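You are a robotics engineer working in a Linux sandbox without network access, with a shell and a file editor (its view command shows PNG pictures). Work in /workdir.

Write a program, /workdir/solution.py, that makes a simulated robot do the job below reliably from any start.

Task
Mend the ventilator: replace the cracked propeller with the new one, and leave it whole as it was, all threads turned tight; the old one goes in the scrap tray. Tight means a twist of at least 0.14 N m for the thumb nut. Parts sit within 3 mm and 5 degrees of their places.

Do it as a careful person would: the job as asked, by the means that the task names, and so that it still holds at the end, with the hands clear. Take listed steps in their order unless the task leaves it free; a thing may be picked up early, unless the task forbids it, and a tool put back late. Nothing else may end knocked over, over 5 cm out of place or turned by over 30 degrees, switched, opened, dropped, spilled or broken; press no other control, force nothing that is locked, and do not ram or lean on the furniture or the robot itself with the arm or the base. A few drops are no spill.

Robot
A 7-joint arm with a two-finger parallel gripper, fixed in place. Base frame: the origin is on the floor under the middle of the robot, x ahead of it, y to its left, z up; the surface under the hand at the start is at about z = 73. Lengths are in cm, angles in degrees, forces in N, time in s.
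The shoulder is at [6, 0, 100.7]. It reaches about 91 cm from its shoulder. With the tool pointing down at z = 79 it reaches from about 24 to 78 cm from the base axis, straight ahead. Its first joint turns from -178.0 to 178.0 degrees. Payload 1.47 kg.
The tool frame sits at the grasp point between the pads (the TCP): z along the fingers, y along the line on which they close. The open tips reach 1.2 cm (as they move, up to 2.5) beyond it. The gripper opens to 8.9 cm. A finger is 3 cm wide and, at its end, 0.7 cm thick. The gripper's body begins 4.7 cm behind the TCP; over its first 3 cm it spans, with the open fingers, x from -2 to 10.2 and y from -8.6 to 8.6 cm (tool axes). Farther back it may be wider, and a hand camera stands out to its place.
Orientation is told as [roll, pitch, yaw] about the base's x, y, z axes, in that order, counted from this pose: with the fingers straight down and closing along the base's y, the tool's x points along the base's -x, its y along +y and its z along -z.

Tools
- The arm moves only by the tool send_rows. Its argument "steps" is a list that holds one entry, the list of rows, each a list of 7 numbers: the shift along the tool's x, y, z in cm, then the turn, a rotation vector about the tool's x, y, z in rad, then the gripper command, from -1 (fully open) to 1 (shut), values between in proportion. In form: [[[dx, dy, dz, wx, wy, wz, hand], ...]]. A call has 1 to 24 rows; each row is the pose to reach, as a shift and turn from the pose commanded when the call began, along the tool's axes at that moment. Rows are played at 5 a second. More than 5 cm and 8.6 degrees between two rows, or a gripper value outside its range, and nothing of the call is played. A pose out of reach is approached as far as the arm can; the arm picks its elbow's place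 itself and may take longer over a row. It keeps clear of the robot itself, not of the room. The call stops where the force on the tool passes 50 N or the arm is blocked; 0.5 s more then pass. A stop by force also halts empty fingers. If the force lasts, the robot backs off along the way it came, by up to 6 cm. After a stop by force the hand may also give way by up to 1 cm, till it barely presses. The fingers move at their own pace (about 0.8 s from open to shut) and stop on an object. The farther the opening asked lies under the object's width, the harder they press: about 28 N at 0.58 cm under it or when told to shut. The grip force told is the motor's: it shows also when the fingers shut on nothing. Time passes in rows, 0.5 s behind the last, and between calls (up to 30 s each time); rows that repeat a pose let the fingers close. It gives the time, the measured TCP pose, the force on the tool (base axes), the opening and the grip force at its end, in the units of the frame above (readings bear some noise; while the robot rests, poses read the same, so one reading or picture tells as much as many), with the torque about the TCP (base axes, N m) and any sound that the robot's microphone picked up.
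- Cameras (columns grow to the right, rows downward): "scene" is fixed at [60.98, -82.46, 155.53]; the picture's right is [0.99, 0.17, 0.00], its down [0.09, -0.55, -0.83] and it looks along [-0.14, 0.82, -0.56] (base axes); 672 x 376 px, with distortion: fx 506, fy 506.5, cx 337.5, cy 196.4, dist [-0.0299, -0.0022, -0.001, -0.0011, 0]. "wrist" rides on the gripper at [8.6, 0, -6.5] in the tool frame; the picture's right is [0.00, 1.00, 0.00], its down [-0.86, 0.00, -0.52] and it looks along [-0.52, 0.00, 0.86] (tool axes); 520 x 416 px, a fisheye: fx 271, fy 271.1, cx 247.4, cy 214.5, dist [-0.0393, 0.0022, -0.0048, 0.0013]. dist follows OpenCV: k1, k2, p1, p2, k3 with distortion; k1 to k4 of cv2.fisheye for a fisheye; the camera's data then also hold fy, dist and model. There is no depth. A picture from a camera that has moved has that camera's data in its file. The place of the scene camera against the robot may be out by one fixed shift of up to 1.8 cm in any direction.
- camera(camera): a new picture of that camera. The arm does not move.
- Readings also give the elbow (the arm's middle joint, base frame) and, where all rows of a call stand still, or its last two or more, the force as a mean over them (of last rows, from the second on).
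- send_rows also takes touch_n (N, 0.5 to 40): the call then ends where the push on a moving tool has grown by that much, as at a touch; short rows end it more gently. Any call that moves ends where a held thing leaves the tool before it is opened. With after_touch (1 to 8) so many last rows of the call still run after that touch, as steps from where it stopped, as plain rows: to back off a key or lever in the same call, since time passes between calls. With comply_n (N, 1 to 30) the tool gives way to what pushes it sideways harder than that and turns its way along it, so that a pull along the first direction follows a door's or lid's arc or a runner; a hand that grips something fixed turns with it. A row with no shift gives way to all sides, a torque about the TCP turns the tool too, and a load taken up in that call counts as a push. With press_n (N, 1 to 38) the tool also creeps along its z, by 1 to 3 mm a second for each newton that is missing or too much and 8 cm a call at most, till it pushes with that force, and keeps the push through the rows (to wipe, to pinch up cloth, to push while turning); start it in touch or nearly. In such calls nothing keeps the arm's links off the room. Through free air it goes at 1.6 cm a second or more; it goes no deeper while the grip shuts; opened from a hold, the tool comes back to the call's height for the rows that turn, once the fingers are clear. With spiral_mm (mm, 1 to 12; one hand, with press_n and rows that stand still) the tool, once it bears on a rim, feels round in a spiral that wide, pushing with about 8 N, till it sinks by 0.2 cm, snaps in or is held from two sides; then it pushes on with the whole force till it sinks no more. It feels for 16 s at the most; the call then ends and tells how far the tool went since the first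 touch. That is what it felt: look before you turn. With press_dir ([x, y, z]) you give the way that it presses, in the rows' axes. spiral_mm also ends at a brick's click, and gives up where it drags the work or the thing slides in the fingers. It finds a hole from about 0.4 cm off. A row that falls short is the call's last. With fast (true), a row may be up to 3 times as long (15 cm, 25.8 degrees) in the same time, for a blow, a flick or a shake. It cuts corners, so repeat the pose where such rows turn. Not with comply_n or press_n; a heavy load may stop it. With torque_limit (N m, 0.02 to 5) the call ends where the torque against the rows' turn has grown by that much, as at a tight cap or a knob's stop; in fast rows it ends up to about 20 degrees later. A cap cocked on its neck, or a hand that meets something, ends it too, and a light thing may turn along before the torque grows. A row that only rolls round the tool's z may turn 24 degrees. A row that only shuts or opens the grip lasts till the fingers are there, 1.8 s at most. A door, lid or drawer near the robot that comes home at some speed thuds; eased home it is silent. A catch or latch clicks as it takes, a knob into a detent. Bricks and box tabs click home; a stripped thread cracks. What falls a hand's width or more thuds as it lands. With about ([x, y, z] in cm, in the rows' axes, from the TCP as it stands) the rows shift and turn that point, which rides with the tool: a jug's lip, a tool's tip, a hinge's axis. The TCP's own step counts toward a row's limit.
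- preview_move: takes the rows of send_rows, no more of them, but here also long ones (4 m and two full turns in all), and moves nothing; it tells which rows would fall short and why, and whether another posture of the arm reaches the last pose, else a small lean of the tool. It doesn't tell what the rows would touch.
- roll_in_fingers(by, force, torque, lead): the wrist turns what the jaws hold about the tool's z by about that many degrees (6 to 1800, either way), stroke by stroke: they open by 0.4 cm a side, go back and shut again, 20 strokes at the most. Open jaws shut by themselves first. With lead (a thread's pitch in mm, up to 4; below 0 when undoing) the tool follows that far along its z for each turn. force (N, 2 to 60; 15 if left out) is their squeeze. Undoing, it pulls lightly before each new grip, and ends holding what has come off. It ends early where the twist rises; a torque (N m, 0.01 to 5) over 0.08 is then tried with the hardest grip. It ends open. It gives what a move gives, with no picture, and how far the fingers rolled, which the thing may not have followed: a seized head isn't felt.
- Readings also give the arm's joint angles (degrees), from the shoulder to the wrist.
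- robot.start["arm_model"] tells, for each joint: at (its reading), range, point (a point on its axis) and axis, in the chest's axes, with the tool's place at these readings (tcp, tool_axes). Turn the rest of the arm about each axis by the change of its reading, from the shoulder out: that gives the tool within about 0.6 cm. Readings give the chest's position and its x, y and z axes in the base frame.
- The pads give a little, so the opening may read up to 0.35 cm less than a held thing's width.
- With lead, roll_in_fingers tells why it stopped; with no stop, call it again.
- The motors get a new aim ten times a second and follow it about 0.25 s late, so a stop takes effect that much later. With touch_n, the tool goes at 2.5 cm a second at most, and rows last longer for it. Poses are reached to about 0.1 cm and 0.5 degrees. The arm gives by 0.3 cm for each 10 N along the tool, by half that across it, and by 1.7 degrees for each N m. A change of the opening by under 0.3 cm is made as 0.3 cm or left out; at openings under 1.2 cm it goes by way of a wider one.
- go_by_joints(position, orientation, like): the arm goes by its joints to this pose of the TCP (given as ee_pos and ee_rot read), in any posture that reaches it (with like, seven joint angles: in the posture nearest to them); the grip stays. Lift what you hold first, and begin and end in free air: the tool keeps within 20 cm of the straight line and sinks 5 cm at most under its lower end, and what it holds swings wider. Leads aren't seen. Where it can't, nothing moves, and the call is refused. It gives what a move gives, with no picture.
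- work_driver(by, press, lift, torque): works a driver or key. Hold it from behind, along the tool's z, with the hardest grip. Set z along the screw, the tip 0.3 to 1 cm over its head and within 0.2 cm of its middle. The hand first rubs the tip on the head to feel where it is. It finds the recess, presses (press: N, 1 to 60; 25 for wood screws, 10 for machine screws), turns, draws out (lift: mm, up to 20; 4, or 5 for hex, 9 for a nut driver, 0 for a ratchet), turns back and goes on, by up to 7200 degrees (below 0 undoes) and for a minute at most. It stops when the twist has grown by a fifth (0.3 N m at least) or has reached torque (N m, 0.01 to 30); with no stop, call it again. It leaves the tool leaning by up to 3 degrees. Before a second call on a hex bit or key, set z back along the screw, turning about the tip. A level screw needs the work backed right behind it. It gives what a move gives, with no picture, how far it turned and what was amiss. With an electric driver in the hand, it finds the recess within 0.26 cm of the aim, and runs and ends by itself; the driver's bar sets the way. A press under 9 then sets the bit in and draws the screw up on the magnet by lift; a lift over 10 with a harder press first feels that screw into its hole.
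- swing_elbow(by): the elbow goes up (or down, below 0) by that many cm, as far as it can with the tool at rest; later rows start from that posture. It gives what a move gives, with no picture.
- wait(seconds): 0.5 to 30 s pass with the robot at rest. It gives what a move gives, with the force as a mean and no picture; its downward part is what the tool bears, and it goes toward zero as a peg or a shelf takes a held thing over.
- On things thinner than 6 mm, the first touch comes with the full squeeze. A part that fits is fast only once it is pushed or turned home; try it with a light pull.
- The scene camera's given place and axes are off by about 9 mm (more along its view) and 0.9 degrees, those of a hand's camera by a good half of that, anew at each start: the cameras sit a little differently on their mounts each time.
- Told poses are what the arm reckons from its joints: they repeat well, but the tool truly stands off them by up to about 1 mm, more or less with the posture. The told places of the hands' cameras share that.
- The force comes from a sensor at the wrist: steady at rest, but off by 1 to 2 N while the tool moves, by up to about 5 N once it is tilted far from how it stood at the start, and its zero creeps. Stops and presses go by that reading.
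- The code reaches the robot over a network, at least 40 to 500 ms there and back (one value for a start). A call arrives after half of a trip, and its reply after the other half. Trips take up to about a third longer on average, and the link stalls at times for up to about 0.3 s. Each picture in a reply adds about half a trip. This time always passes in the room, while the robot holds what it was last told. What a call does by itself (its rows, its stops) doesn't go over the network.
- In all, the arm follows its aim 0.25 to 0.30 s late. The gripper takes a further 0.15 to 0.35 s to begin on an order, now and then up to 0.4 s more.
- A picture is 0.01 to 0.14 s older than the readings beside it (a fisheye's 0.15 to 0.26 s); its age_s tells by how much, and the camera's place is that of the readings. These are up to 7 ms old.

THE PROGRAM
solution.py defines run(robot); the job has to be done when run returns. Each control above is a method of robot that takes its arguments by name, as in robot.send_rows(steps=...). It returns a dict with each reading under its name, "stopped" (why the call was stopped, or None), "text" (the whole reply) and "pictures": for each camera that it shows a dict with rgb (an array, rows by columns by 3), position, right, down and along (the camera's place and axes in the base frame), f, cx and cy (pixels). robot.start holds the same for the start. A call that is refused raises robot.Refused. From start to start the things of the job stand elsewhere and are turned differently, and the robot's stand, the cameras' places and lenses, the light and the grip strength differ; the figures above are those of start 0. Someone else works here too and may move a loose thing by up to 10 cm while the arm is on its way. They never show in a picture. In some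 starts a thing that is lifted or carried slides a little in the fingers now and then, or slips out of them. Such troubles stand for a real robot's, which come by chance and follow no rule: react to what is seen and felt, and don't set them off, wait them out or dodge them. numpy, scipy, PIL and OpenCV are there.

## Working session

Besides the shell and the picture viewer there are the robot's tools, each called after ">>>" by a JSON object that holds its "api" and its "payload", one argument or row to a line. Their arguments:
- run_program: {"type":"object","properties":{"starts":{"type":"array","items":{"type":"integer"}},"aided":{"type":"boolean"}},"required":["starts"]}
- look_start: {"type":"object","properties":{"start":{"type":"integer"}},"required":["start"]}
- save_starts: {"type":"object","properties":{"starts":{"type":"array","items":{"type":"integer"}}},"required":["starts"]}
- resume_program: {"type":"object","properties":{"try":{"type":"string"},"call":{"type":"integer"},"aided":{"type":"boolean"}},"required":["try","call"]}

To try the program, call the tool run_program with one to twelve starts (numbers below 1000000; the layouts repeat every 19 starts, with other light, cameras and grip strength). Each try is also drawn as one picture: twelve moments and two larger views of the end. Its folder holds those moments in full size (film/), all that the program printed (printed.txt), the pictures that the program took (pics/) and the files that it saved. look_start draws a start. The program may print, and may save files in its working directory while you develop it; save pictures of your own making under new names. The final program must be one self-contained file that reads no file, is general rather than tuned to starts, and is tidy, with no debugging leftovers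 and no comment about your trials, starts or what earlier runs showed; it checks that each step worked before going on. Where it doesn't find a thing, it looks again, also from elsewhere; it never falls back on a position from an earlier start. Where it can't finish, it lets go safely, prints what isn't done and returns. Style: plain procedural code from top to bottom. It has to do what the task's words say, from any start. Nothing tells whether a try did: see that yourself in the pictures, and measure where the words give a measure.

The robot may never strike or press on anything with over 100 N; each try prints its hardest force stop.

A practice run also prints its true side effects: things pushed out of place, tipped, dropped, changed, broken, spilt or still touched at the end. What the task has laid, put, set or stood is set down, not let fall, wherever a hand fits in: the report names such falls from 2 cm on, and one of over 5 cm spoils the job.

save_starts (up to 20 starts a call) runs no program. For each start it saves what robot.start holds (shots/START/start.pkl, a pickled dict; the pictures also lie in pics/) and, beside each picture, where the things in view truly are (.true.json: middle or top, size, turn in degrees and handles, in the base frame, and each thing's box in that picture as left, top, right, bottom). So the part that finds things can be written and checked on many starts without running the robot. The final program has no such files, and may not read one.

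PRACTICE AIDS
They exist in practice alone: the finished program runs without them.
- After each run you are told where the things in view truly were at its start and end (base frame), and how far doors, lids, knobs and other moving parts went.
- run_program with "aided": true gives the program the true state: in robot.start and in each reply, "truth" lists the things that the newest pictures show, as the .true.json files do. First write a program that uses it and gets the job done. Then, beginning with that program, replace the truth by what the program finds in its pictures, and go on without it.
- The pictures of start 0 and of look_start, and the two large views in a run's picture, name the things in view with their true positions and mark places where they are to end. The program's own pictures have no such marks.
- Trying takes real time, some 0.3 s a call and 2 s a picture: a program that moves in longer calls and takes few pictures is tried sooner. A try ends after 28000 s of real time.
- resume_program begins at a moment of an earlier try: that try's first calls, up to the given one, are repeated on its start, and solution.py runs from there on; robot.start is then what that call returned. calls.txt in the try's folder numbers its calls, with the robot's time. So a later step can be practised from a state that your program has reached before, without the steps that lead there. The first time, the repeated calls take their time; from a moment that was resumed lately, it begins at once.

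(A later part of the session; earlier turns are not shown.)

```bash
cd /workdir; wc -l src/*; cat src/4_job.py
```

```text
  126 src/1_head.py
  380 src/2_vision.py
  133 src/3_motion.py
  594 src/4_job.py
 1233 total
# ---------------------------------------------------------------- finding things

def survey():
    """Find the ventilator, the new propeller and the tray from high up; gives the pictures taken."""
    scene = arm["robot"].start["pictures"]["scene"]
    scene = view_of(scene, np.zeros(6), white_of(scene))
    ahead = polar(bearing(arm["p"]), 20, TABLE + PROPELLER["height"])
    blades, tray = find_blue_blades(scene, ahead, 80, least=0.6), find_tray(scene, ahead, 70, slack=6)
    hints = [bearing(place) for place in (blades and blades[0], tray) if place is not None]
    visited, views = [], []
    for angle in [hint + np.clip(np.mean(hints) - hint, -10, 10) for hint in hints] + [20, 55, -15, 85]:
        if any(abs(angle - other) < 15 for other in visited):
            continue
        point = polar(angle, 44, TABLE + 39)
        if not visited:
            unfold(angle)
        move(point, angle - 20)
        visited.append(angle)
        views.append(look())
        blades = find_blue_blades(views[-1], at(point, TABLE + PROPELLER["height"]), 48)
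        sights = {"new propeller": blades and blades[0], "tray": find_tray(views[-1], point, 45, slack=2),
                  "guard": find_round(views[-1], GUARD, at(point, PARTS["guard"]["seat"]), 40, 0.55, 0.25)}
        where.update({name: place for name, place in sights.items() if place is not None and name not in where})
        if len(where) == len(sights):
            where["housing"] = at(where["guard"], RIM)
            for name in ("nut", "cracked propeller"):
                where[name] = at(where["guard"], PARTS[name]["seat"])
            return [view["picture"] for view in views]
    raise Trouble("the ventilator, the new propeller and the tray were not all found")


def calibrate():
    """Find how the hand camera sits on its mount, from the new propeller's bore seen from all
    sides; gives the pictures taken."""
    name = "new propeller"
    stations = [(-20, 0, 0), (-20, -10, 0), (-110, -10, 0), (-200, -10, 0), (-290, -10, 0), (-290, 0, 0),
                (-290, 0, 13), (-200, 0, 10), (-110, 0, 13), (-20, 0, 13)]
    for _ in range(3):
        travel(where[name], bearing(where[name]) - 20)
        locate(name)
        sights = []
        for turn, height, short in stations:
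            shy = max(0, distance(where[name], arm["shoulder"]) - reach(TRAVEL))
            height = height if distance(where[name], where["housing"]) > 22 else height / 4
            move(towards(where[name], TRAVEL + height, max(short - shy / 2, 0)), bearing(where[name]) + turn)
            view = look()
            blades = find_blue_blades(view, where[name], 4)
            bore = find_bore(view, blades[0] if blades else where[name])
            if bore is not None:
                sights.append((view["picture"], project(view, bore)))
        if len(sights) >= len(stations) - 2:
            mount, miss = solve_mount(sights, where[name])
            if miss < 1.5:
                eye["mount"] = mount
                return [picture for picture, _ in sights]
    raise Trouble("the hand camera could not be calibrated")


def search(what, finder):
    """Look for a thing round its last place, then from other sides and from higher up, and end over it."""
    present = np.clip(arm["yaw"] - bearing(where[what]), -340, -20)
    for turn, height in ((present, 0), (-20, 0), (-200, 0), (-20, 10), (-110, 10), (-200, 16), (-20, 18)):
        yaw = bearing(where[what]) + turn
        if height or turn != present or np.linalg.norm(towards(where[what], TRAVEL) - arm["p"]) > 2:
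            travel(where[what], yaw, z=TRAVEL + height)
        for _ in range(3):
            place = finder(look(), 12 + height)
            if place is None:
                break
            where[what] = place
            if np.linalg.norm(towards(place, TRAVEL) - arm["p"]) < 2:
                return place
            travel(place, yaw)
    raise Missing(f"the {what} is not to be found")


def locate_housing():
    """The axis of the open housing, seen with an empty hand."""
    place = search("housing", lambda view, half: find_housing(view, where["housing"], half))
    for name in PARTS:
        if where[name][2] > TABLE + 8:
            where[name] = at(place, where[name][2])
    return place


def locate_tray():
    return search("tray", lambda view, half: find_tray(view, where["tray"], half))


def locate(name):
    """The part's place: on the ventilator, on the table, or wherever else it may have fallen."""
    part = PARTS[name]

    def finder(view, half):
        guesses = [(at(where[name], TABLE + part["height"]), half)]
        if on_ventilator(where[name]):
            guesses.insert(0, (at(where["housing"], part["seat"]), half if name == "guard" else 1.5))
            if part is PROPELLER:
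                guesses.append((at(where["housing"], PERCH), HOUSING_RADIUS - 2))
        if name == "nut":
            guesses.append((at(where["guard"], PARKED_DOME + part["height"]), 5))
        for guess, radius in guesses:
            place = FINDERS[name](view, guess, radius)
            if place is not None and (guess[2] > TABLE + 8 or not on_ventilator(place)):
                return place
        return None

    return search(name, finder)


def free_spot(name, avoid, lean):
    """The place on the bare table, near the robot and in easy reach, that has the most room for a part
    and for the hand, which lies back towards the robot when it leans. The nut, which can roll, is kept
    well away from the table's edge and from the end of the reach."""
    cells, radius = table_map["cells"], PARTS[name]["radius"]
    span, back = distance(cells, arm["shoulder"]), np.sin(np.radians(lean))
    hand = cells + (arm["shoulder"][:2] - cells) * (10 * back / (span + 1))[..., None]
    margins = [table_map["room"] - max(radius, 4), distance(cells, where["tray"]) - radius - 12,
               reach(TRAVEL) + 0.5 - span, span - 32 - 22 * back]
    for places, room in ((cells, max(radius, 4)), (hand, 9 * back)):
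        margins.append(distance(places, where["housing"]) - 21)
        margins += [distance(places, where[other]) - PARTS[other]["radius"] - room - 1
                    for other in PARTS if other != name]
    margins += [distance(cells, place) - 8 for place in avoid]
    margin = np.minimum.reduce(margins)
    if margin.max() < -1.5:
        raise Trouble(f"there is no room to put the {name} down")
    inland = np.minimum(table_map["room"], reach(TRAVEL) + 6 - span) if name == "nut" else 0
    return cells[peak(np.minimum(margin, 2.5) + 0.15 * inland - 0.02 * span)]


# ---------------------------------------------------------------- taking and putting down

def approach(name):
    """Bring the open fingers round a part, looking again on the way down in case it is moved.
    A part beyond the upright hand's reach is approached with a lean."""
    part = PARTS[name]
    set_fingers(part["opening"])
    for _ in range(6):
        travel(where[name], grip_yaw(name))
        if name != "guard" and on_ventilator(where[name]):
            locate_housing()
        place = locate(name)
        if name == "nut" and not on_ventilator(place) and distance(place, where["housing"]) < 18:
            fetch_nut_from_foot(place)
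            continue
        if name != "guard" and abs(place[2] - part["seat"]) < 1:
            place = where[name] = at(where["housing"], place[2])
        z = place[2] + part["grip"]
        beyond = 0 if on_ventilator(place) else distance(place, arm["shoulder"]) - reach(z + 3)
        yaw, lean = (bearing(place) - 180, np.clip(6 + 2 * beyond, 10, 28)) if beyond > 0 else (grip_yaw(name), 0)
        z += 0.7 * np.sin(np.radians(lean)) * (name != "nut")
        travel(place, yaw)
        for height in (7, 2.8, 0):
            if height == 7 and on_ventilator(place):
                continue
            point = at(place, z + height) if lean or height < 7 else towards(place, z + height)
            touched = move(point, yaw, lean, step=0.5, within=0.1 if height == 2.8 else 0.4, touch=8 if height else 3)
            if touched and arm["p"][2] > z + 0.35:
                break
            seen = place if on_ventilator(place) else FINDERS[name](look(), place, 11 if height else 2)
            if seen is None or distance(seen, place) > 0.9:
                where[name] = place if seen is None else seen
                break
            if height == 7:
                place = where[name] = seen
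        else:
            return
        move(arm["p"] + 2 * UP, lean=lean, step=1)
    raise Trouble(f"the fingers do not get round the {name}")


def grip_yaw(name):
    """A lying nut is taken with its cap towards the camera, a propeller with a gap between two blades."""
    if tumbled.get(name) == 90:
        return clear_yaw(name, where[name], heading[name], 180, wrapped(heading[name] - bearing(where[name])) - 180)
    if "propeller" in name and name in heading:
        return clear_yaw(name, where[name], heading[name] + 45, 90)
    return clear_yaw(name, where[name])


def hold(name, width, lean):
    """Book a part as held, and see that it is."""
    arm.update(holds=name, held_width=width, held_heading=heading.get(name, 0) - arm["yaw"], held_lean=lean)
    note(arm["reply"])


def take(name):
    """Take a part off the table or the ventilator and lift it to the travel height. It is to be stood down
    at the lean that it was taken with, but a tumbled nut at one that tips it a quarter turn on."""
    approach(name)
    fitted, lean = on_ventilator(where[name]), arm["lean"] * (arm["lean"] > 5)
    if fitted and name == "nut":
        unscrew()
    squeeze(name)
    tipping = TIPPING if tumbled.pop(name, 0) else 0
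    hold(name, PARTS[name]["width"], lean or tipping)
    if fitted and name == "guard":
        pull_guard_off()
    height = 5 if fitted and "propeller" in name else 1.5
    for _ in range(3):
        top = at(arm["p"], where[name][2] + PARTS[name]["grip"] + height)
        if not move(top, lean=lean, step=0.5, touch=6):
            rise(lean)
            return
        stay(4, comply_n=1.5)
    raise Trouble(f"the {name} does not come free")


def take_fallen_nut():
    """Take the nut off the rear grille, however it lies, with the fingers between the motor and the wall."""
    part = PARTS["nut"]
    set_fingers(part["opening"])
    axis = locate_housing()
    for turn in (-90, -180, -270):
        travel(axis, bearing(axis) + turn)
        side = fallen_nut_side(look(), axis)
        if side is not None:
            break
    else:
        raise Trouble("the nut is neither on the table nor in the housing")
    spot, z = axis[:2] + 4.8 * unit(side), GRILLE + part["height"] + part["grip"]
    travel(spot, clear_yaw("nut", axis, side, 180))
    if not move(towards(spot, z + 2.8), step=0.5, within=0.1, touch=5):
        move(towards(spot, z), step=0.3, touch=3)
    pinch_nut()
    rise()


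def fetch_nut_from_foot(place):
    """Move a nut that has rolled up to the ventilator to a free spot, with the hand leaning away from the housing."""
    axis = where["housing"]
    radius = max(distance(place, axis) + 0.5, 10.2)
    outward = (place - axis)[:2] / distance(place, axis)
    grip = at(axis[:2] + radius * outward, place[2] + 1.0)
    clear = grip + at(4.5 * outward, 6)
    side = wrapped(np.degrees(np.arctan2(outward[1], outward[0])) - bearing(place))
    yaw = bearing(place) - 180 + np.clip(side, -158, 158)
    travel(clear, yaw)
    if move(clear, yaw, LEANING_AWAY, step=0.5, touch=4):
        raise Trouble("there is no room for the hand beside the nut")
    move(grip, yaw, LEANING_AWAY, step=0.3, touch=3)
    try:
        pinch_nut()
    finally:
        move(clear, yaw, LEANING_AWAY, step=1)
    park()


def pinch_nut():
    """Shut the fingers on the nut, however it lies."""
    part = PARTS["nut"]
    set_fingers(part["height"] - 0.85)
    tumbled.pop("nut", None)
    hold("nut", np.clip(arm["reply"]["finger_gap"], part["height"], part["width"] + 0.4), 0)


def pull_guard_off():
    """Pull a little harder at a time till the guard pops off, but do not carry the ventilator with it."""
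    start = arm["p"].copy()
    for _ in range(20):
        pull = arm["unloaded"] - draw_up(0.15)
        if arm["p"][2] > start[2] + 0.5:
            if pull < 6 or arm["unloaded"] - draw_up(0.15) < 6:
                return
            break
    move(start - 0.3 * UP, step=0.2, touch=12)
    raise Trouble("the guard does not come off")


def roll(degrees, torque, height):
    """Turn the nut in the fingers from a level pose on the shaft; gives why it stopped and how many turns it
    went. The hand centres itself on the nut as it rolls, and so tells where the shaft is."""
    move(at(where["housing"], PARTS["nut"]["seat"] + PARTS["nut"]["grip"] + height), step=0.3, within=0.1)
    lead = 10 * PITCH * np.sign(degrees)
    reply = note(arm["robot"].roll_in_fingers(by=degrees, force=25, lead=float(lead), torque=torque))
    arm["hand"] = 1.0 if gripping(PARTS["nut"]["width"]) else 1 - 2 * reply["finger_gap"] / 8.9
    where["housing"] = at(arm["p"], RIM)
    return reply["stopped"] or "", abs(reply.get("fingers rolled", 0)) / 360


def unscrew():
    turns = 0.0
    for _ in range(7):
        stopped, turned = roll(-720, 0.45, PITCH * min(turns, THREAD_TURNS))
        turns += turned
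        if "come off" in stopped or "hold nothing" in stopped or turns > THREAD_TURNS + 2:
            return


def set_down(spot, floor):
    """Lower the held part till it stands on the floor, and let go. Tells whether it got there."""
    name, lean = arm["holds"], arm["held_lean"]
    part = PARTS[name]
    yaw = bearing(spot) - 180 if lean else clear_yaw(name, at(spot, floor))
    z = floor + part["height"] + part["grip"]
    travel(spot, yaw, min(lean, arm["lean"]))
    move(at(spot, z + 4.5), yaw, lean, step=0.7 if lean else 3)
    for _ in range(3):
        if not move(at(spot, z + 1.5), yaw, lean, step=0.5, touch=2.5):
            break
    for _ in range(3):
        move(at(spot, z - 1.2), yaw, lean, step=0.2, touch=2.5)
        if arm["p"][2] < z + 0.5:
            break
    if arm["p"][2] > z + 1.3:
        rise(lean)
        return False
    where[name], heading[name] = at(spot, floor + part["height"]), arm["yaw"] + arm["held_heading"]
    let_go(name)
    return True


def let_go(name):
    set_fingers(PARTS[name]["opening"])
    move(arm["p"] + 2.5 * UP, lean=arm["lean"], step=1)
    rise()


def park():
    """Stand the held part on a free spot of the table."""
    tried = []
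    for _ in range(4):
        tried.append(free_spot(arm["holds"], tried, arm["held_lean"]))
        if set_down(tried[-1], TABLE):
            return True
    raise Trouble(f"the {arm['holds']} could not be put down")


def handle(name, put):
    """Take a part and put it where it belongs. Begins anew if it slips or had to be stood down on the way."""
    for _ in range(8):
        try:
            alone_in_housing = [other for other in PARTS if on_ventilator(where[other])] == [name]
            if name == "nut" and alone_in_housing:
                take_fallen_nut()
            else:
                take(name)
            if (put is park or not arm["held_lean"]) and put():
                return
            if arm["holds"]:
                park()
                locate_housing()
        except Slipped:
            where[name] = at(arm["p"], where[name][2] if distance(arm["p"], where[name]) < 3 else GRILLE)
            print(f"The {name} is not in the fingers; looking for it.")
            let_go(name)
    raise Trouble(f"the {name} could not be put in its place")


# ---------------------------------------------------------------- the steps of the job

def scrap():
    """Lay the held propeller in the tray and see that it lies there."""
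    name = arm["holds"]
    travel(where["tray"], clear_yaw(name, where["tray"]))
    tray = find_tray(look(), where["tray"], 12)
    return set_down(where["tray"] if tray is None else tray, TRAY_FLOOR) and distance(locate_tray(), locate(name)) < 2


def line_up(yaw):
    """Hold the part upright just over the ventilator, on its axis. Gives the hand's yaw and lean and the
    way from the part's foot to the TCP, or None if the part sits too badly in the fingers."""
    name = arm["holds"]
    part = PARTS[name]
    travel(where["housing"], yaw)
    top, tilt = held_pose(look(), name)
    for _ in range(4):
        if abs(tilt) > 7 or abs(top[0]) > 0.8:
            return None
        lean = -tilt * (abs(tilt) > 1.5)
        offset = part["height"] * UP - attitude(yaw, lean) @ top
        move(at(where["housing"], RIM + 1.0) + offset, yaw, lean, step=1.5, within=0.08)
        before, (top, tilt) = top, held_pose(look(), name)
        if np.linalg.norm(top - before) < 0.15:
            return yaw, lean, offset
    return None


def foot_height(pose):
    return arm["p"][2] - pose[2][2]


def lower_on(pose, foot):
    """Lower the lined-up part till it touches, but with its foot no lower than this."""
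    yaw, lean, offset = pose
    move(at(where["housing"], foot) + offset, yaw, lean, step=0.25, touch=2.5)


def lift_off(pose):
    move(at(arm["p"], RIM + 1.0 + pose[2][2]), lean=pose[1], step=0.5)


def ease_off():
    for _ in range(3):
        if np.linalg.norm(stay(8, press_n=1, comply_n=2)["contact_force"]) < 3:
            break


def slide_on_shaft(yaw, seat):
    """Put the held part over the shaft, feeling for its hole if need be. Tells whether its foot reached the seat."""
    for _ in range(3):
        pose = line_up(yaw)
        if pose is None:
            return False
        lower_on(pose, seat - 0.6)
        for attempt in range(6):
            if foot_height(pose) < seat - 0.45:
                break
            if attempt == 1 and foot_height(pose) > SHAFT_TIP - 0.3:
                stay(5, press_n=7, spiral_mm=4)
            stay(8, press_n=5, comply_n=2)
            if abs(foot_height(pose) - seat) < 0.33:
                ease_off()
                return True
        lift_off(pose)
    return False


def fit_propeller():
    name = "new propeller"
    yaw = clear_yaw(name, where["housing"], heading["fitted blades"] - arm["held_heading"], 90)
    if not slide_on_shaft(yaw, PROPELLER["seat"] - PROPELLER["height"]):
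        return False
    where[name] = at(where["housing"], PROPELLER["seat"])
    let_go(name)
    return distance(locate_housing(), locate(name)) < 0.5


def fit_nut():
    part = PARTS["nut"]
    if not slide_on_shaft(bearing(where["housing"]) - 30, part["seat"] - part["height"] + PITCH * THREAD_TURNS):
        return False
    where["nut"] = at(where["housing"], part["seat"])
    set_fingers(4.4)
    tight = screw_on()
    let_go("nut")
    return distance(locate_housing(), locate("nut")) < 0.6 and tight


def screw_on():
    """Run the nut down its thread and draw it tight. Tells whether it is both down and tight."""
    turns = 0.0
    for _ in range(7):
        stopped, turned = roll(720, 0.25, PITCH * max(THREAD_TURNS - turns, 0))
        turns += turned
        if "twist" in stopped or "hold nothing" in stopped:
            break
    if not THREAD_TURNS - 1 < turns < THREAD_TURNS + 6:
        return False
    yaw = bearing(arm["p"]) + np.clip(arm["yaw"] - bearing(arm["p"]), -300, -40)
    move(at(where["housing"], PARTS["nut"]["seat"] + PARTS["nut"]["grip"]), yaw, step=0.3, within=0.1)
    rest = arm["reply"]["ft_torque"][2]
    squeeze("nut")
    for _ in range(30):
        if send([[0, 0, 0, 0, 0, np.radians(0.5)]] * 2)["ft_torque"][2] - rest >= TIGHT:
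            return gripping(PARTS["nut"]["width"])
    return False


def guard_yaw():
    """The hand's yaw at which the held guard's spokes stand as they did at first."""
    middle = bearing(where["housing"]) - 180
    travel(where["housing"], middle + np.clip(wrapped(-arm["held_heading"] - middle), -156, 156))
    view = look()
    spokes = spokes_heading(view, arm["p"] + arm["R"] @ held_pose(view, "guard")[0])
    return arm["yaw"] + wrapped(heading["fitted spokes"] - spokes, 360 / SPOKES)


def fit_guard():
    part = PARTS["guard"]
    seat, yaw = part["seat"] - part["height"], guard_yaw()
    for _ in range(3):
        pose = line_up(yaw)
        if pose is None:
            return False
        lower_on(pose, seat - 0.8)
        snapped = False
        for force in (8, 16, 24, 30, 34, 38, 38):
            if snapped or abs(foot_height(pose) - seat) > 0.7 and force > 8:
                break
            snapped = "snap" in stay(8, press_n=force, comply_n=3).get("heard", "")
        ease_off()
        if snapped or holds_fast():
            where["guard"] = at(where["housing"], part["seat"])
            let_go("guard")
            return distance(locate("guard"), where["housing"]) < 1
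        lift_off(pose)
    return False


def holds_fast():
    """Try the gripped guard with a light pull."""
    start = arm["p"][2]
    for _ in range(10):
        if arm["unloaded"] - draw_up(0.08) > 4:
            ease_off()
            return True
        if arm["p"][2] > start + 0.3:
            break
    return False


def prepare():
    """Find everything and calibrate the hand camera; the guard's known size settles its place along its view."""
    pictures = survey() + calibrate()
    locate("new propeller")
    map_table([view_of(picture, eye["mount"], eye["white"]) for picture in pictures])
    where["housing"] = at(locate("guard"), RIM)
    view = look()
    heading["fitted spokes"] = spokes_heading(view, where["guard"])
    eye["mount"][:3] -= view["axes"] @ fit_size(view, GUARD, where["guard"])[1]


def remove_guard():
    handle("guard", park)


def handle_nut(put):
    """Tells whether the nut got to its place. One that is nowhere to be seen is sought under the blades later."""
    try:
        handle("nut", put)
    except Missing as reason:
        print(f"Looked round, but {reason}; the propeller has to come off.")
        where["nut"] = at(where["housing"], GRILLE)
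        return False
    return True


def remove_nut():
    handle_nut(park)


def scrap_cracked_propeller():
    name = "cracked propeller"
    locate_tray()
    locate_housing()
    heading[name] = heading["fitted blades"] = tan_blades_heading(look(), where[name])
    handle(name, scrap)
    locate_housing()


def put_new_propeller_on():
    """A nut that has fallen into the housing comes out first."""
    if on_ventilator(where["nut"]):
        handle("nut", park)
    handle("new propeller", fit_propeller)


def put_nut_on():
    for _ in range(3):
        if handle_nut(fit_nut):
            return
        handle("new propeller", park)
        put_new_propeller_on()
    raise Trouble("the nut could not be put in its place")


def put_guard_on():
    handle("guard", fit_guard)


def withdraw():
    """Stand down whatever is still held and take the hand clear of everything."""
    try:
        if arm["holds"] and np.linalg.norm(arm["p"] - where[arm["holds"]]) < 2.5:
            let_go(arm["holds"])
        if arm["holds"]:
            park()
        rise()
        move(polar(bearing(arm["p"]), 42, TABLE + 36), bearing(arm["p"]) - 90)
    except (Trouble, Slipped, arm["robot"].Refused) as reason:
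        print("The hand could not be taken clear:", reason)


def run(robot):
    for state in (arm, eye, where, heading, tumbled, table_map):
        state.clear()
    arm.update(robot=robot, hand=-1.0, holds=None,
               shoulder=np.add(robot.start["chest position"], robot.start["arm_model"]["point"][1]))
    eye["mount"] = np.zeros(6)
    note(robot.start)
    steps = [("find the parts", prepare), ("take the guard off", remove_guard), ("take the nut off", remove_nut),
             ("scrap the cracked propeller", scrap_cracked_propeller), ("fit the new propeller", put_new_propeller_on),
             ("screw the nut on tight", put_nut_on), ("snap the guard on", put_guard_on)]
    for number, (_, step) in enumerate(steps):
        try:
            step()
        except (Trouble, robot.Refused) as reason:
            print(f"Stopped: {reason}. Not done:", ", ".join(title for title, _ in steps[number:]))
            break
    else:
        print("The ventilator is mended.")
    withdraw()
```

```bash
cd /workdir; cat src/1_head.py src/3_motion.py
```

```text
"""Mend the ventilator: guard off, thumb nut off, cracked propeller into the scrap tray,
new propeller on, thumb nut on and tight, guard snapped back on.

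Lengths are in cm and angles in degrees. A part's place is the middle of its top.
"""
import cv2
import numpy as np
from scipy.optimize import least_squares, minimize
from scipy.spatial.transform import Rotation

TABLE = 73.0
TRAVEL = TABLE + 21.0       # height of the TCP at which a held part clears the ventilator
RIM = TABLE + 13.3          # top of the housing
SHAFT_TIP = TABLE + 13.25
PERCH = RIM + 2.6           # top of a propeller that has fallen onto the rim and the shaft
GRILLE = TABLE + 6.0        # the rear grille round the motor, inside the housing
PARKED_DOME = TABLE + 2.45  # the spokes of the guard while it stands on the table
HOUSING_RADIUS = 10.8       # with its pivots
FOOT_RADIUS = 8.3           # a nut on the table comes no nearer to the axis than this
TRAY_FLOOR = TABLE + 0.4
TRAY_SIDE = 18.8
PITCH = 0.125               # of the nut's thread
THREAD_TURNS = 6
TIGHT = 0.22                # N m
TIPPING = 65                # the lean at which a held nut falls onto its next face when let go
LEANING_AWAY = -28          # the lean at which the fingers get under the housing's side

# Outlines are arcs about an upright axis: radius, depth under the top, and first and last
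# angle counted from the side that faces the camera.
HOUSING = [(8.38, 0.25, 0, 360), (8.41, 5.0, 60, 300)]
GUARD = [(8.33, 3.55, 0, 360), (9.27, 3.42, 0, 360), (2.1, 0.08, 0, 360)]
NUT = [(1.46, 0.56, 70, 290)]
NUT_HELD = [(1.35, 0.29, 110, 250), (1.31, 2.26, -55, 55)]
HUB = [(2.12, 0.06, 0, 360), (0.42, 0.05, 0, 360)]
HUB_HELD = [(2.1, 0.0, 0, 360), (0.42, 0.0, 0, 360), (2.07, 3.22, -30, 30)]

# The guard's spokes, and circles on their dome: radius, and depth under the top.
SPOKES = 30
DOME = [(4.5, 1.85), (5.0, 1.9), (5.5, 2.0), (6.0, 2.05), (6.5, 2.2), (7.0, 2.4)]

# The nut's shape and the mouth of its hole as circles: radius, and height over its middle.
NUT_BODY = [(0.0, 0.97), (0.9, 0.8), (1.43, 0.55), (1.39, -1.05)]
NUT_HOLE = [(0.37, -1.05)]

# The hand's widest points in the tool's axes.
HAND = [(11, 0, 0), (10, 3, 0), (10, -3, 0)] + [(x, y, 0) for x in (-4, 2) for y in np.linspace(-8.6, 8.6, 9)]
FINGERS = [(x, y, 0) for x in (-1.5, 1.5) for y in (-4, 4)]

# width: between the pads; grip: how far the TCP stands over the top; seat: top when fitted.
PROPELLER = dict(width=4.1, opening=5.6, height=3.2, radius=7.7, grip=1.1, seat=TABLE + 12.0,
                 outline=HUB, held_outline=HUB_HELD)
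PARTS = {
    "guard": dict(width=4.32, opening=6.5, height=4.42, radius=9.3, grip=0.8, seat=TABLE + 16.72,
                  outline=GUARD, held_outline=GUARD),
    "nut": dict(width=2.96, opening=4.8, height=2.1, radius=1.5, grip=0.85, seat=TABLE + 14.1,
                outline=NUT, held_outline=NUT_HELD),
    "cracked propeller": PROPELLER,
    "new propeller": PROPELLER,
}

UP = np.array([0.0, 0.0, 1.0])
POINTING_DOWN = np.diag([-1.0, 1.0, -1.0])

arm = {}        # the robot, its last reading and what it holds
eye = {}        # the hand camera's mounting error and white balance
where = {}      # the last seen place of each thing
heading = {}    # how each part is turned about the vertical
tumbled = {}    # how far a part on the table is tipped from upright
table_map = {}  # the bare part of the table


class Trouble(Exception):
    """The job cannot go on."""


class Missing(Trouble):
    """A thing is nowhere to be seen."""


class Slipped(Exception):
    """The held part has left the fingers."""


# ---------------------------------------------------------------- geometry

def unit(angle):
    return np.array([np.cos(np.radians(angle)), np.sin(np.radians(angle))])


def distance(a, b):
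    """Level distance."""
    return np.linalg.norm(np.asarray(a)[..., :2] - np.asarray(b)[..., :2], axis=-1)


def at(place, z):
    return np.array([place[0], place[1], z], float)


def wrapped(angle, period=360):
    return (angle + period / 2) % period - period / 2


def bearing(place):
    x, y = np.asarray(place)[:2] - arm["shoulder"][:2]
    return np.degrees(np.arctan2(y, x))


def polar(angle, radius, z):
    return at(arm["shoulder"][:2] + radius * unit(angle), z)


def reach(z):
    """How far from the shoulder's axis the TCP gets at this height, pointing down."""
    return 7.0 + np.sqrt(64.3 ** 2 - (z + 24.7 - arm["shoulder"][2]) ** 2)


def towards(place, z, short=0.0):
    """The point over a place, or as near to it as the arm reaches."""
    return polar(bearing(place), min(distance(place, arm["shoulder"]), reach(z) - 0.3) - short, z)


def attitude(yaw, lean=0.0):
    """The tool's axes; a lean swings the fingers about their closing line, to the camera's side."""
    return Rotation.from_euler("ZY", [yaw, lean], degrees=True).as_matrix() @ POINTING_DOWN


# ---------------------------------------------------------------- motion

def note(reply):
    """Take in a reading. The last joint tells which full turn the yaw is in."""
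    arm["reply"] = reply
    arm["p"] = np.array(reply["ee_pos"], float)
    arm["R"] = Rotation.from_euler("xyz", reply["ee_rot"], degrees=True).as_matrix() @ POINTING_DOWN
    expected = bearing(arm["p"]) - 180 - reply["joint angles"][6]
    arm["yaw"] = expected + wrapped(np.degrees(np.arctan2(-arm["R"][0, 1], arm["R"][1, 1])) - expected)
    arm["lean"] = np.degrees(np.arcsin(arm["R"][2, 0]))
    if arm["holds"] and not gripping(arm["held_width"]):
        raise Slipped
    return reply


def gripping(width):
    return abs(arm["reply"]["finger_gap"] - width) < 0.45


def send(rows, **options):
    steps = [[[*map(float, row), arm["hand"]] for row in rows]]
    return note(arm["robot"].send_rows(steps=steps, **options))


def stay(rows, **options):
    return send([np.zeros(6)] * rows, **options)


def draw_up(step):
    """Draw the hand up by a small step; gives the mean upward push on it there."""
    return send([[0, 0, -step, 0, 0, 0]] * 4)["mean force"][2]


def set_fingers(gap):
    arm.update(hand=float(np.clip(1 - 2 * gap / 8.9, -1, 1)), holds=None)
    stay(1)


def squeeze(name):
    arm["unloaded"] = arm["reply"]["contact_force"][2]
    set_fingers(PARTS[name]["width"] - 0.85)


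def move(point, yaw=None, lean=0.0, step=4.0, within=0.4, touch=None):
    """Go straight to a pose. With touch, end at a push of so many newtons and tell whether there was one."""
    yaw = arm["yaw"] if yaw is None else yaw
    options = {"touch_n": touch} if touch else {}
    arrivals = 0
    for _ in range(9):
        if step >= 3:
            raise_elbow()
        askew = np.degrees(Rotation.from_matrix(arm["R"].T @ attitude(yaw, lean)).magnitude())
        if arrivals == 3 or arrivals and np.linalg.norm(point - arm["p"]) < within and askew < 0.5 + 3 * within:
            break
        share = min(1, 160 / max(abs(yaw - arm["yaw"]), 1), 22 * step / max(np.linalg.norm(point - arm["p"]), 1e-6))
        shift = share * (point - arm["p"]) @ arm["R"]
        turn = Rotation.from_matrix(arm["R"].T @ attitude(arm["yaw"] + share * (yaw - arm["yaw"]), lean)).as_rotvec()
        count = max(1, int(np.ceil(max(np.linalg.norm(shift) / step, np.degrees(np.linalg.norm(turn)) / 8.2))))
        rows = [np.append(shift, turn) * min(k / count, 1) for k in range(1, count + 2)]
        stopped = send(rows, **options)["stopped"]
        if stopped and touch:
            return True
        if stopped:
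            raise Trouble("the arm was stopped: " + stopped)
        arrivals += share == 1
    if np.linalg.norm(point - arm["p"]) > 2:
        raise Trouble("the arm does not get where it has to")
    return False


def raise_elbow():
    """Long moves and turns draw the elbow aside, till a joint meets its end; swing it back up."""
    if abs((arm["reply"]["elbow"] - arm["shoulder"])[:2] @ unit(bearing(arm["p"]) + 90)) > 5:
        note(arm["robot"].swing_elbow(by=30))


def unfold(angle):
    """Go high over the table at a bearing, in the posture from which the arm is free to turn either way."""
    point = polar(angle, 44, TABLE + 39)
    move(towards(arm["p"], max(arm["p"][2], point[2] - 2)), within=3)
    try:
        note(arm["robot"].go_by_joints(position=point.tolist(), orientation=[0, 0, float(angle - 20)],
                                       like=[float(angle), -5, 0, 95, 0, 90, -160]))
    except arm["robot"].Refused:
        pass


def rise(lean=0.0):
    """Up to the travel height: straight up as far as the arm reaches, then drawing in."""
    if arm["p"][2] < TRAVEL - 0.6:
        if distance(arm["p"], towards(arm["p"], TRAVEL)) > 1:
            above = arm["p"] + 3 * UP if arm["lean"] > 5 else towards(arm["p"], arm["p"][2] + 3)
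            move(above, lean=arm["lean"], step=1.5)
        move(towards(arm["p"], TRAVEL), lean=lean, step=2.5)


def travel(place, yaw, lean=0.0, z=TRAVEL):
    rise(lean)
    if not arm["holds"] and abs(arm["reply"]["joint angles"][0] - bearing(arm["p"])) > 80:
        unfold(bearing(place))
    move(towards(place, z), yaw, lean, step=3.0 if arm["holds"] else 4.5)


def look():
    """A picture from the hand, once the arm has settled."""
    note(arm["robot"].wait(seconds=0.5))
    picture = arm["robot"].camera(camera="wrist")["pictures"]["wrist"]
    if "white" not in eye:
        eye["white"] = white_of(picture)
    return view_of(picture, eye["mount"], eye["white"])


def clear_yaw(name, place, wanted=0, period=5, liked=-60):
    """A yaw that differs from the wanted one by whole periods, that the wrist allows and that keeps the hand
    off the housing and the fingers off the other parts. The liked one is counted from the place's bearing."""
    yaws = wanted + period * np.arange(-720 // period, 720 // period)
    yaws = yaws[np.abs(yaws - bearing(place) + 180) <= 162]

    def clearance(yaw):
        hand, fingers = place + HAND @ attitude(yaw).T, place + FINGERS @ attitude(yaw).T
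        gaps = [distance(fingers, where[other]).min() - PARTS[other]["radius"] for other in PARTS if other != name]
        return min(distance(hand, where["housing"]).min() - HOUSING_RADIUS, 2, *gaps)

    if on_ventilator(place):
        return min(yaws, key=lambda yaw: abs(yaw - bearing(place) + 90))
    return max(yaws, key=lambda yaw: 100 * clearance(yaw) - abs(yaw - bearing(place) - liked))


def on_ventilator(place):
    """Only the nut is low enough to lie on the table under the housing's side."""
    return distance(place, where["housing"]) < (HOUSING_RADIUS if place[2] > TABLE + 3 else FOOT_RADIUS)
```

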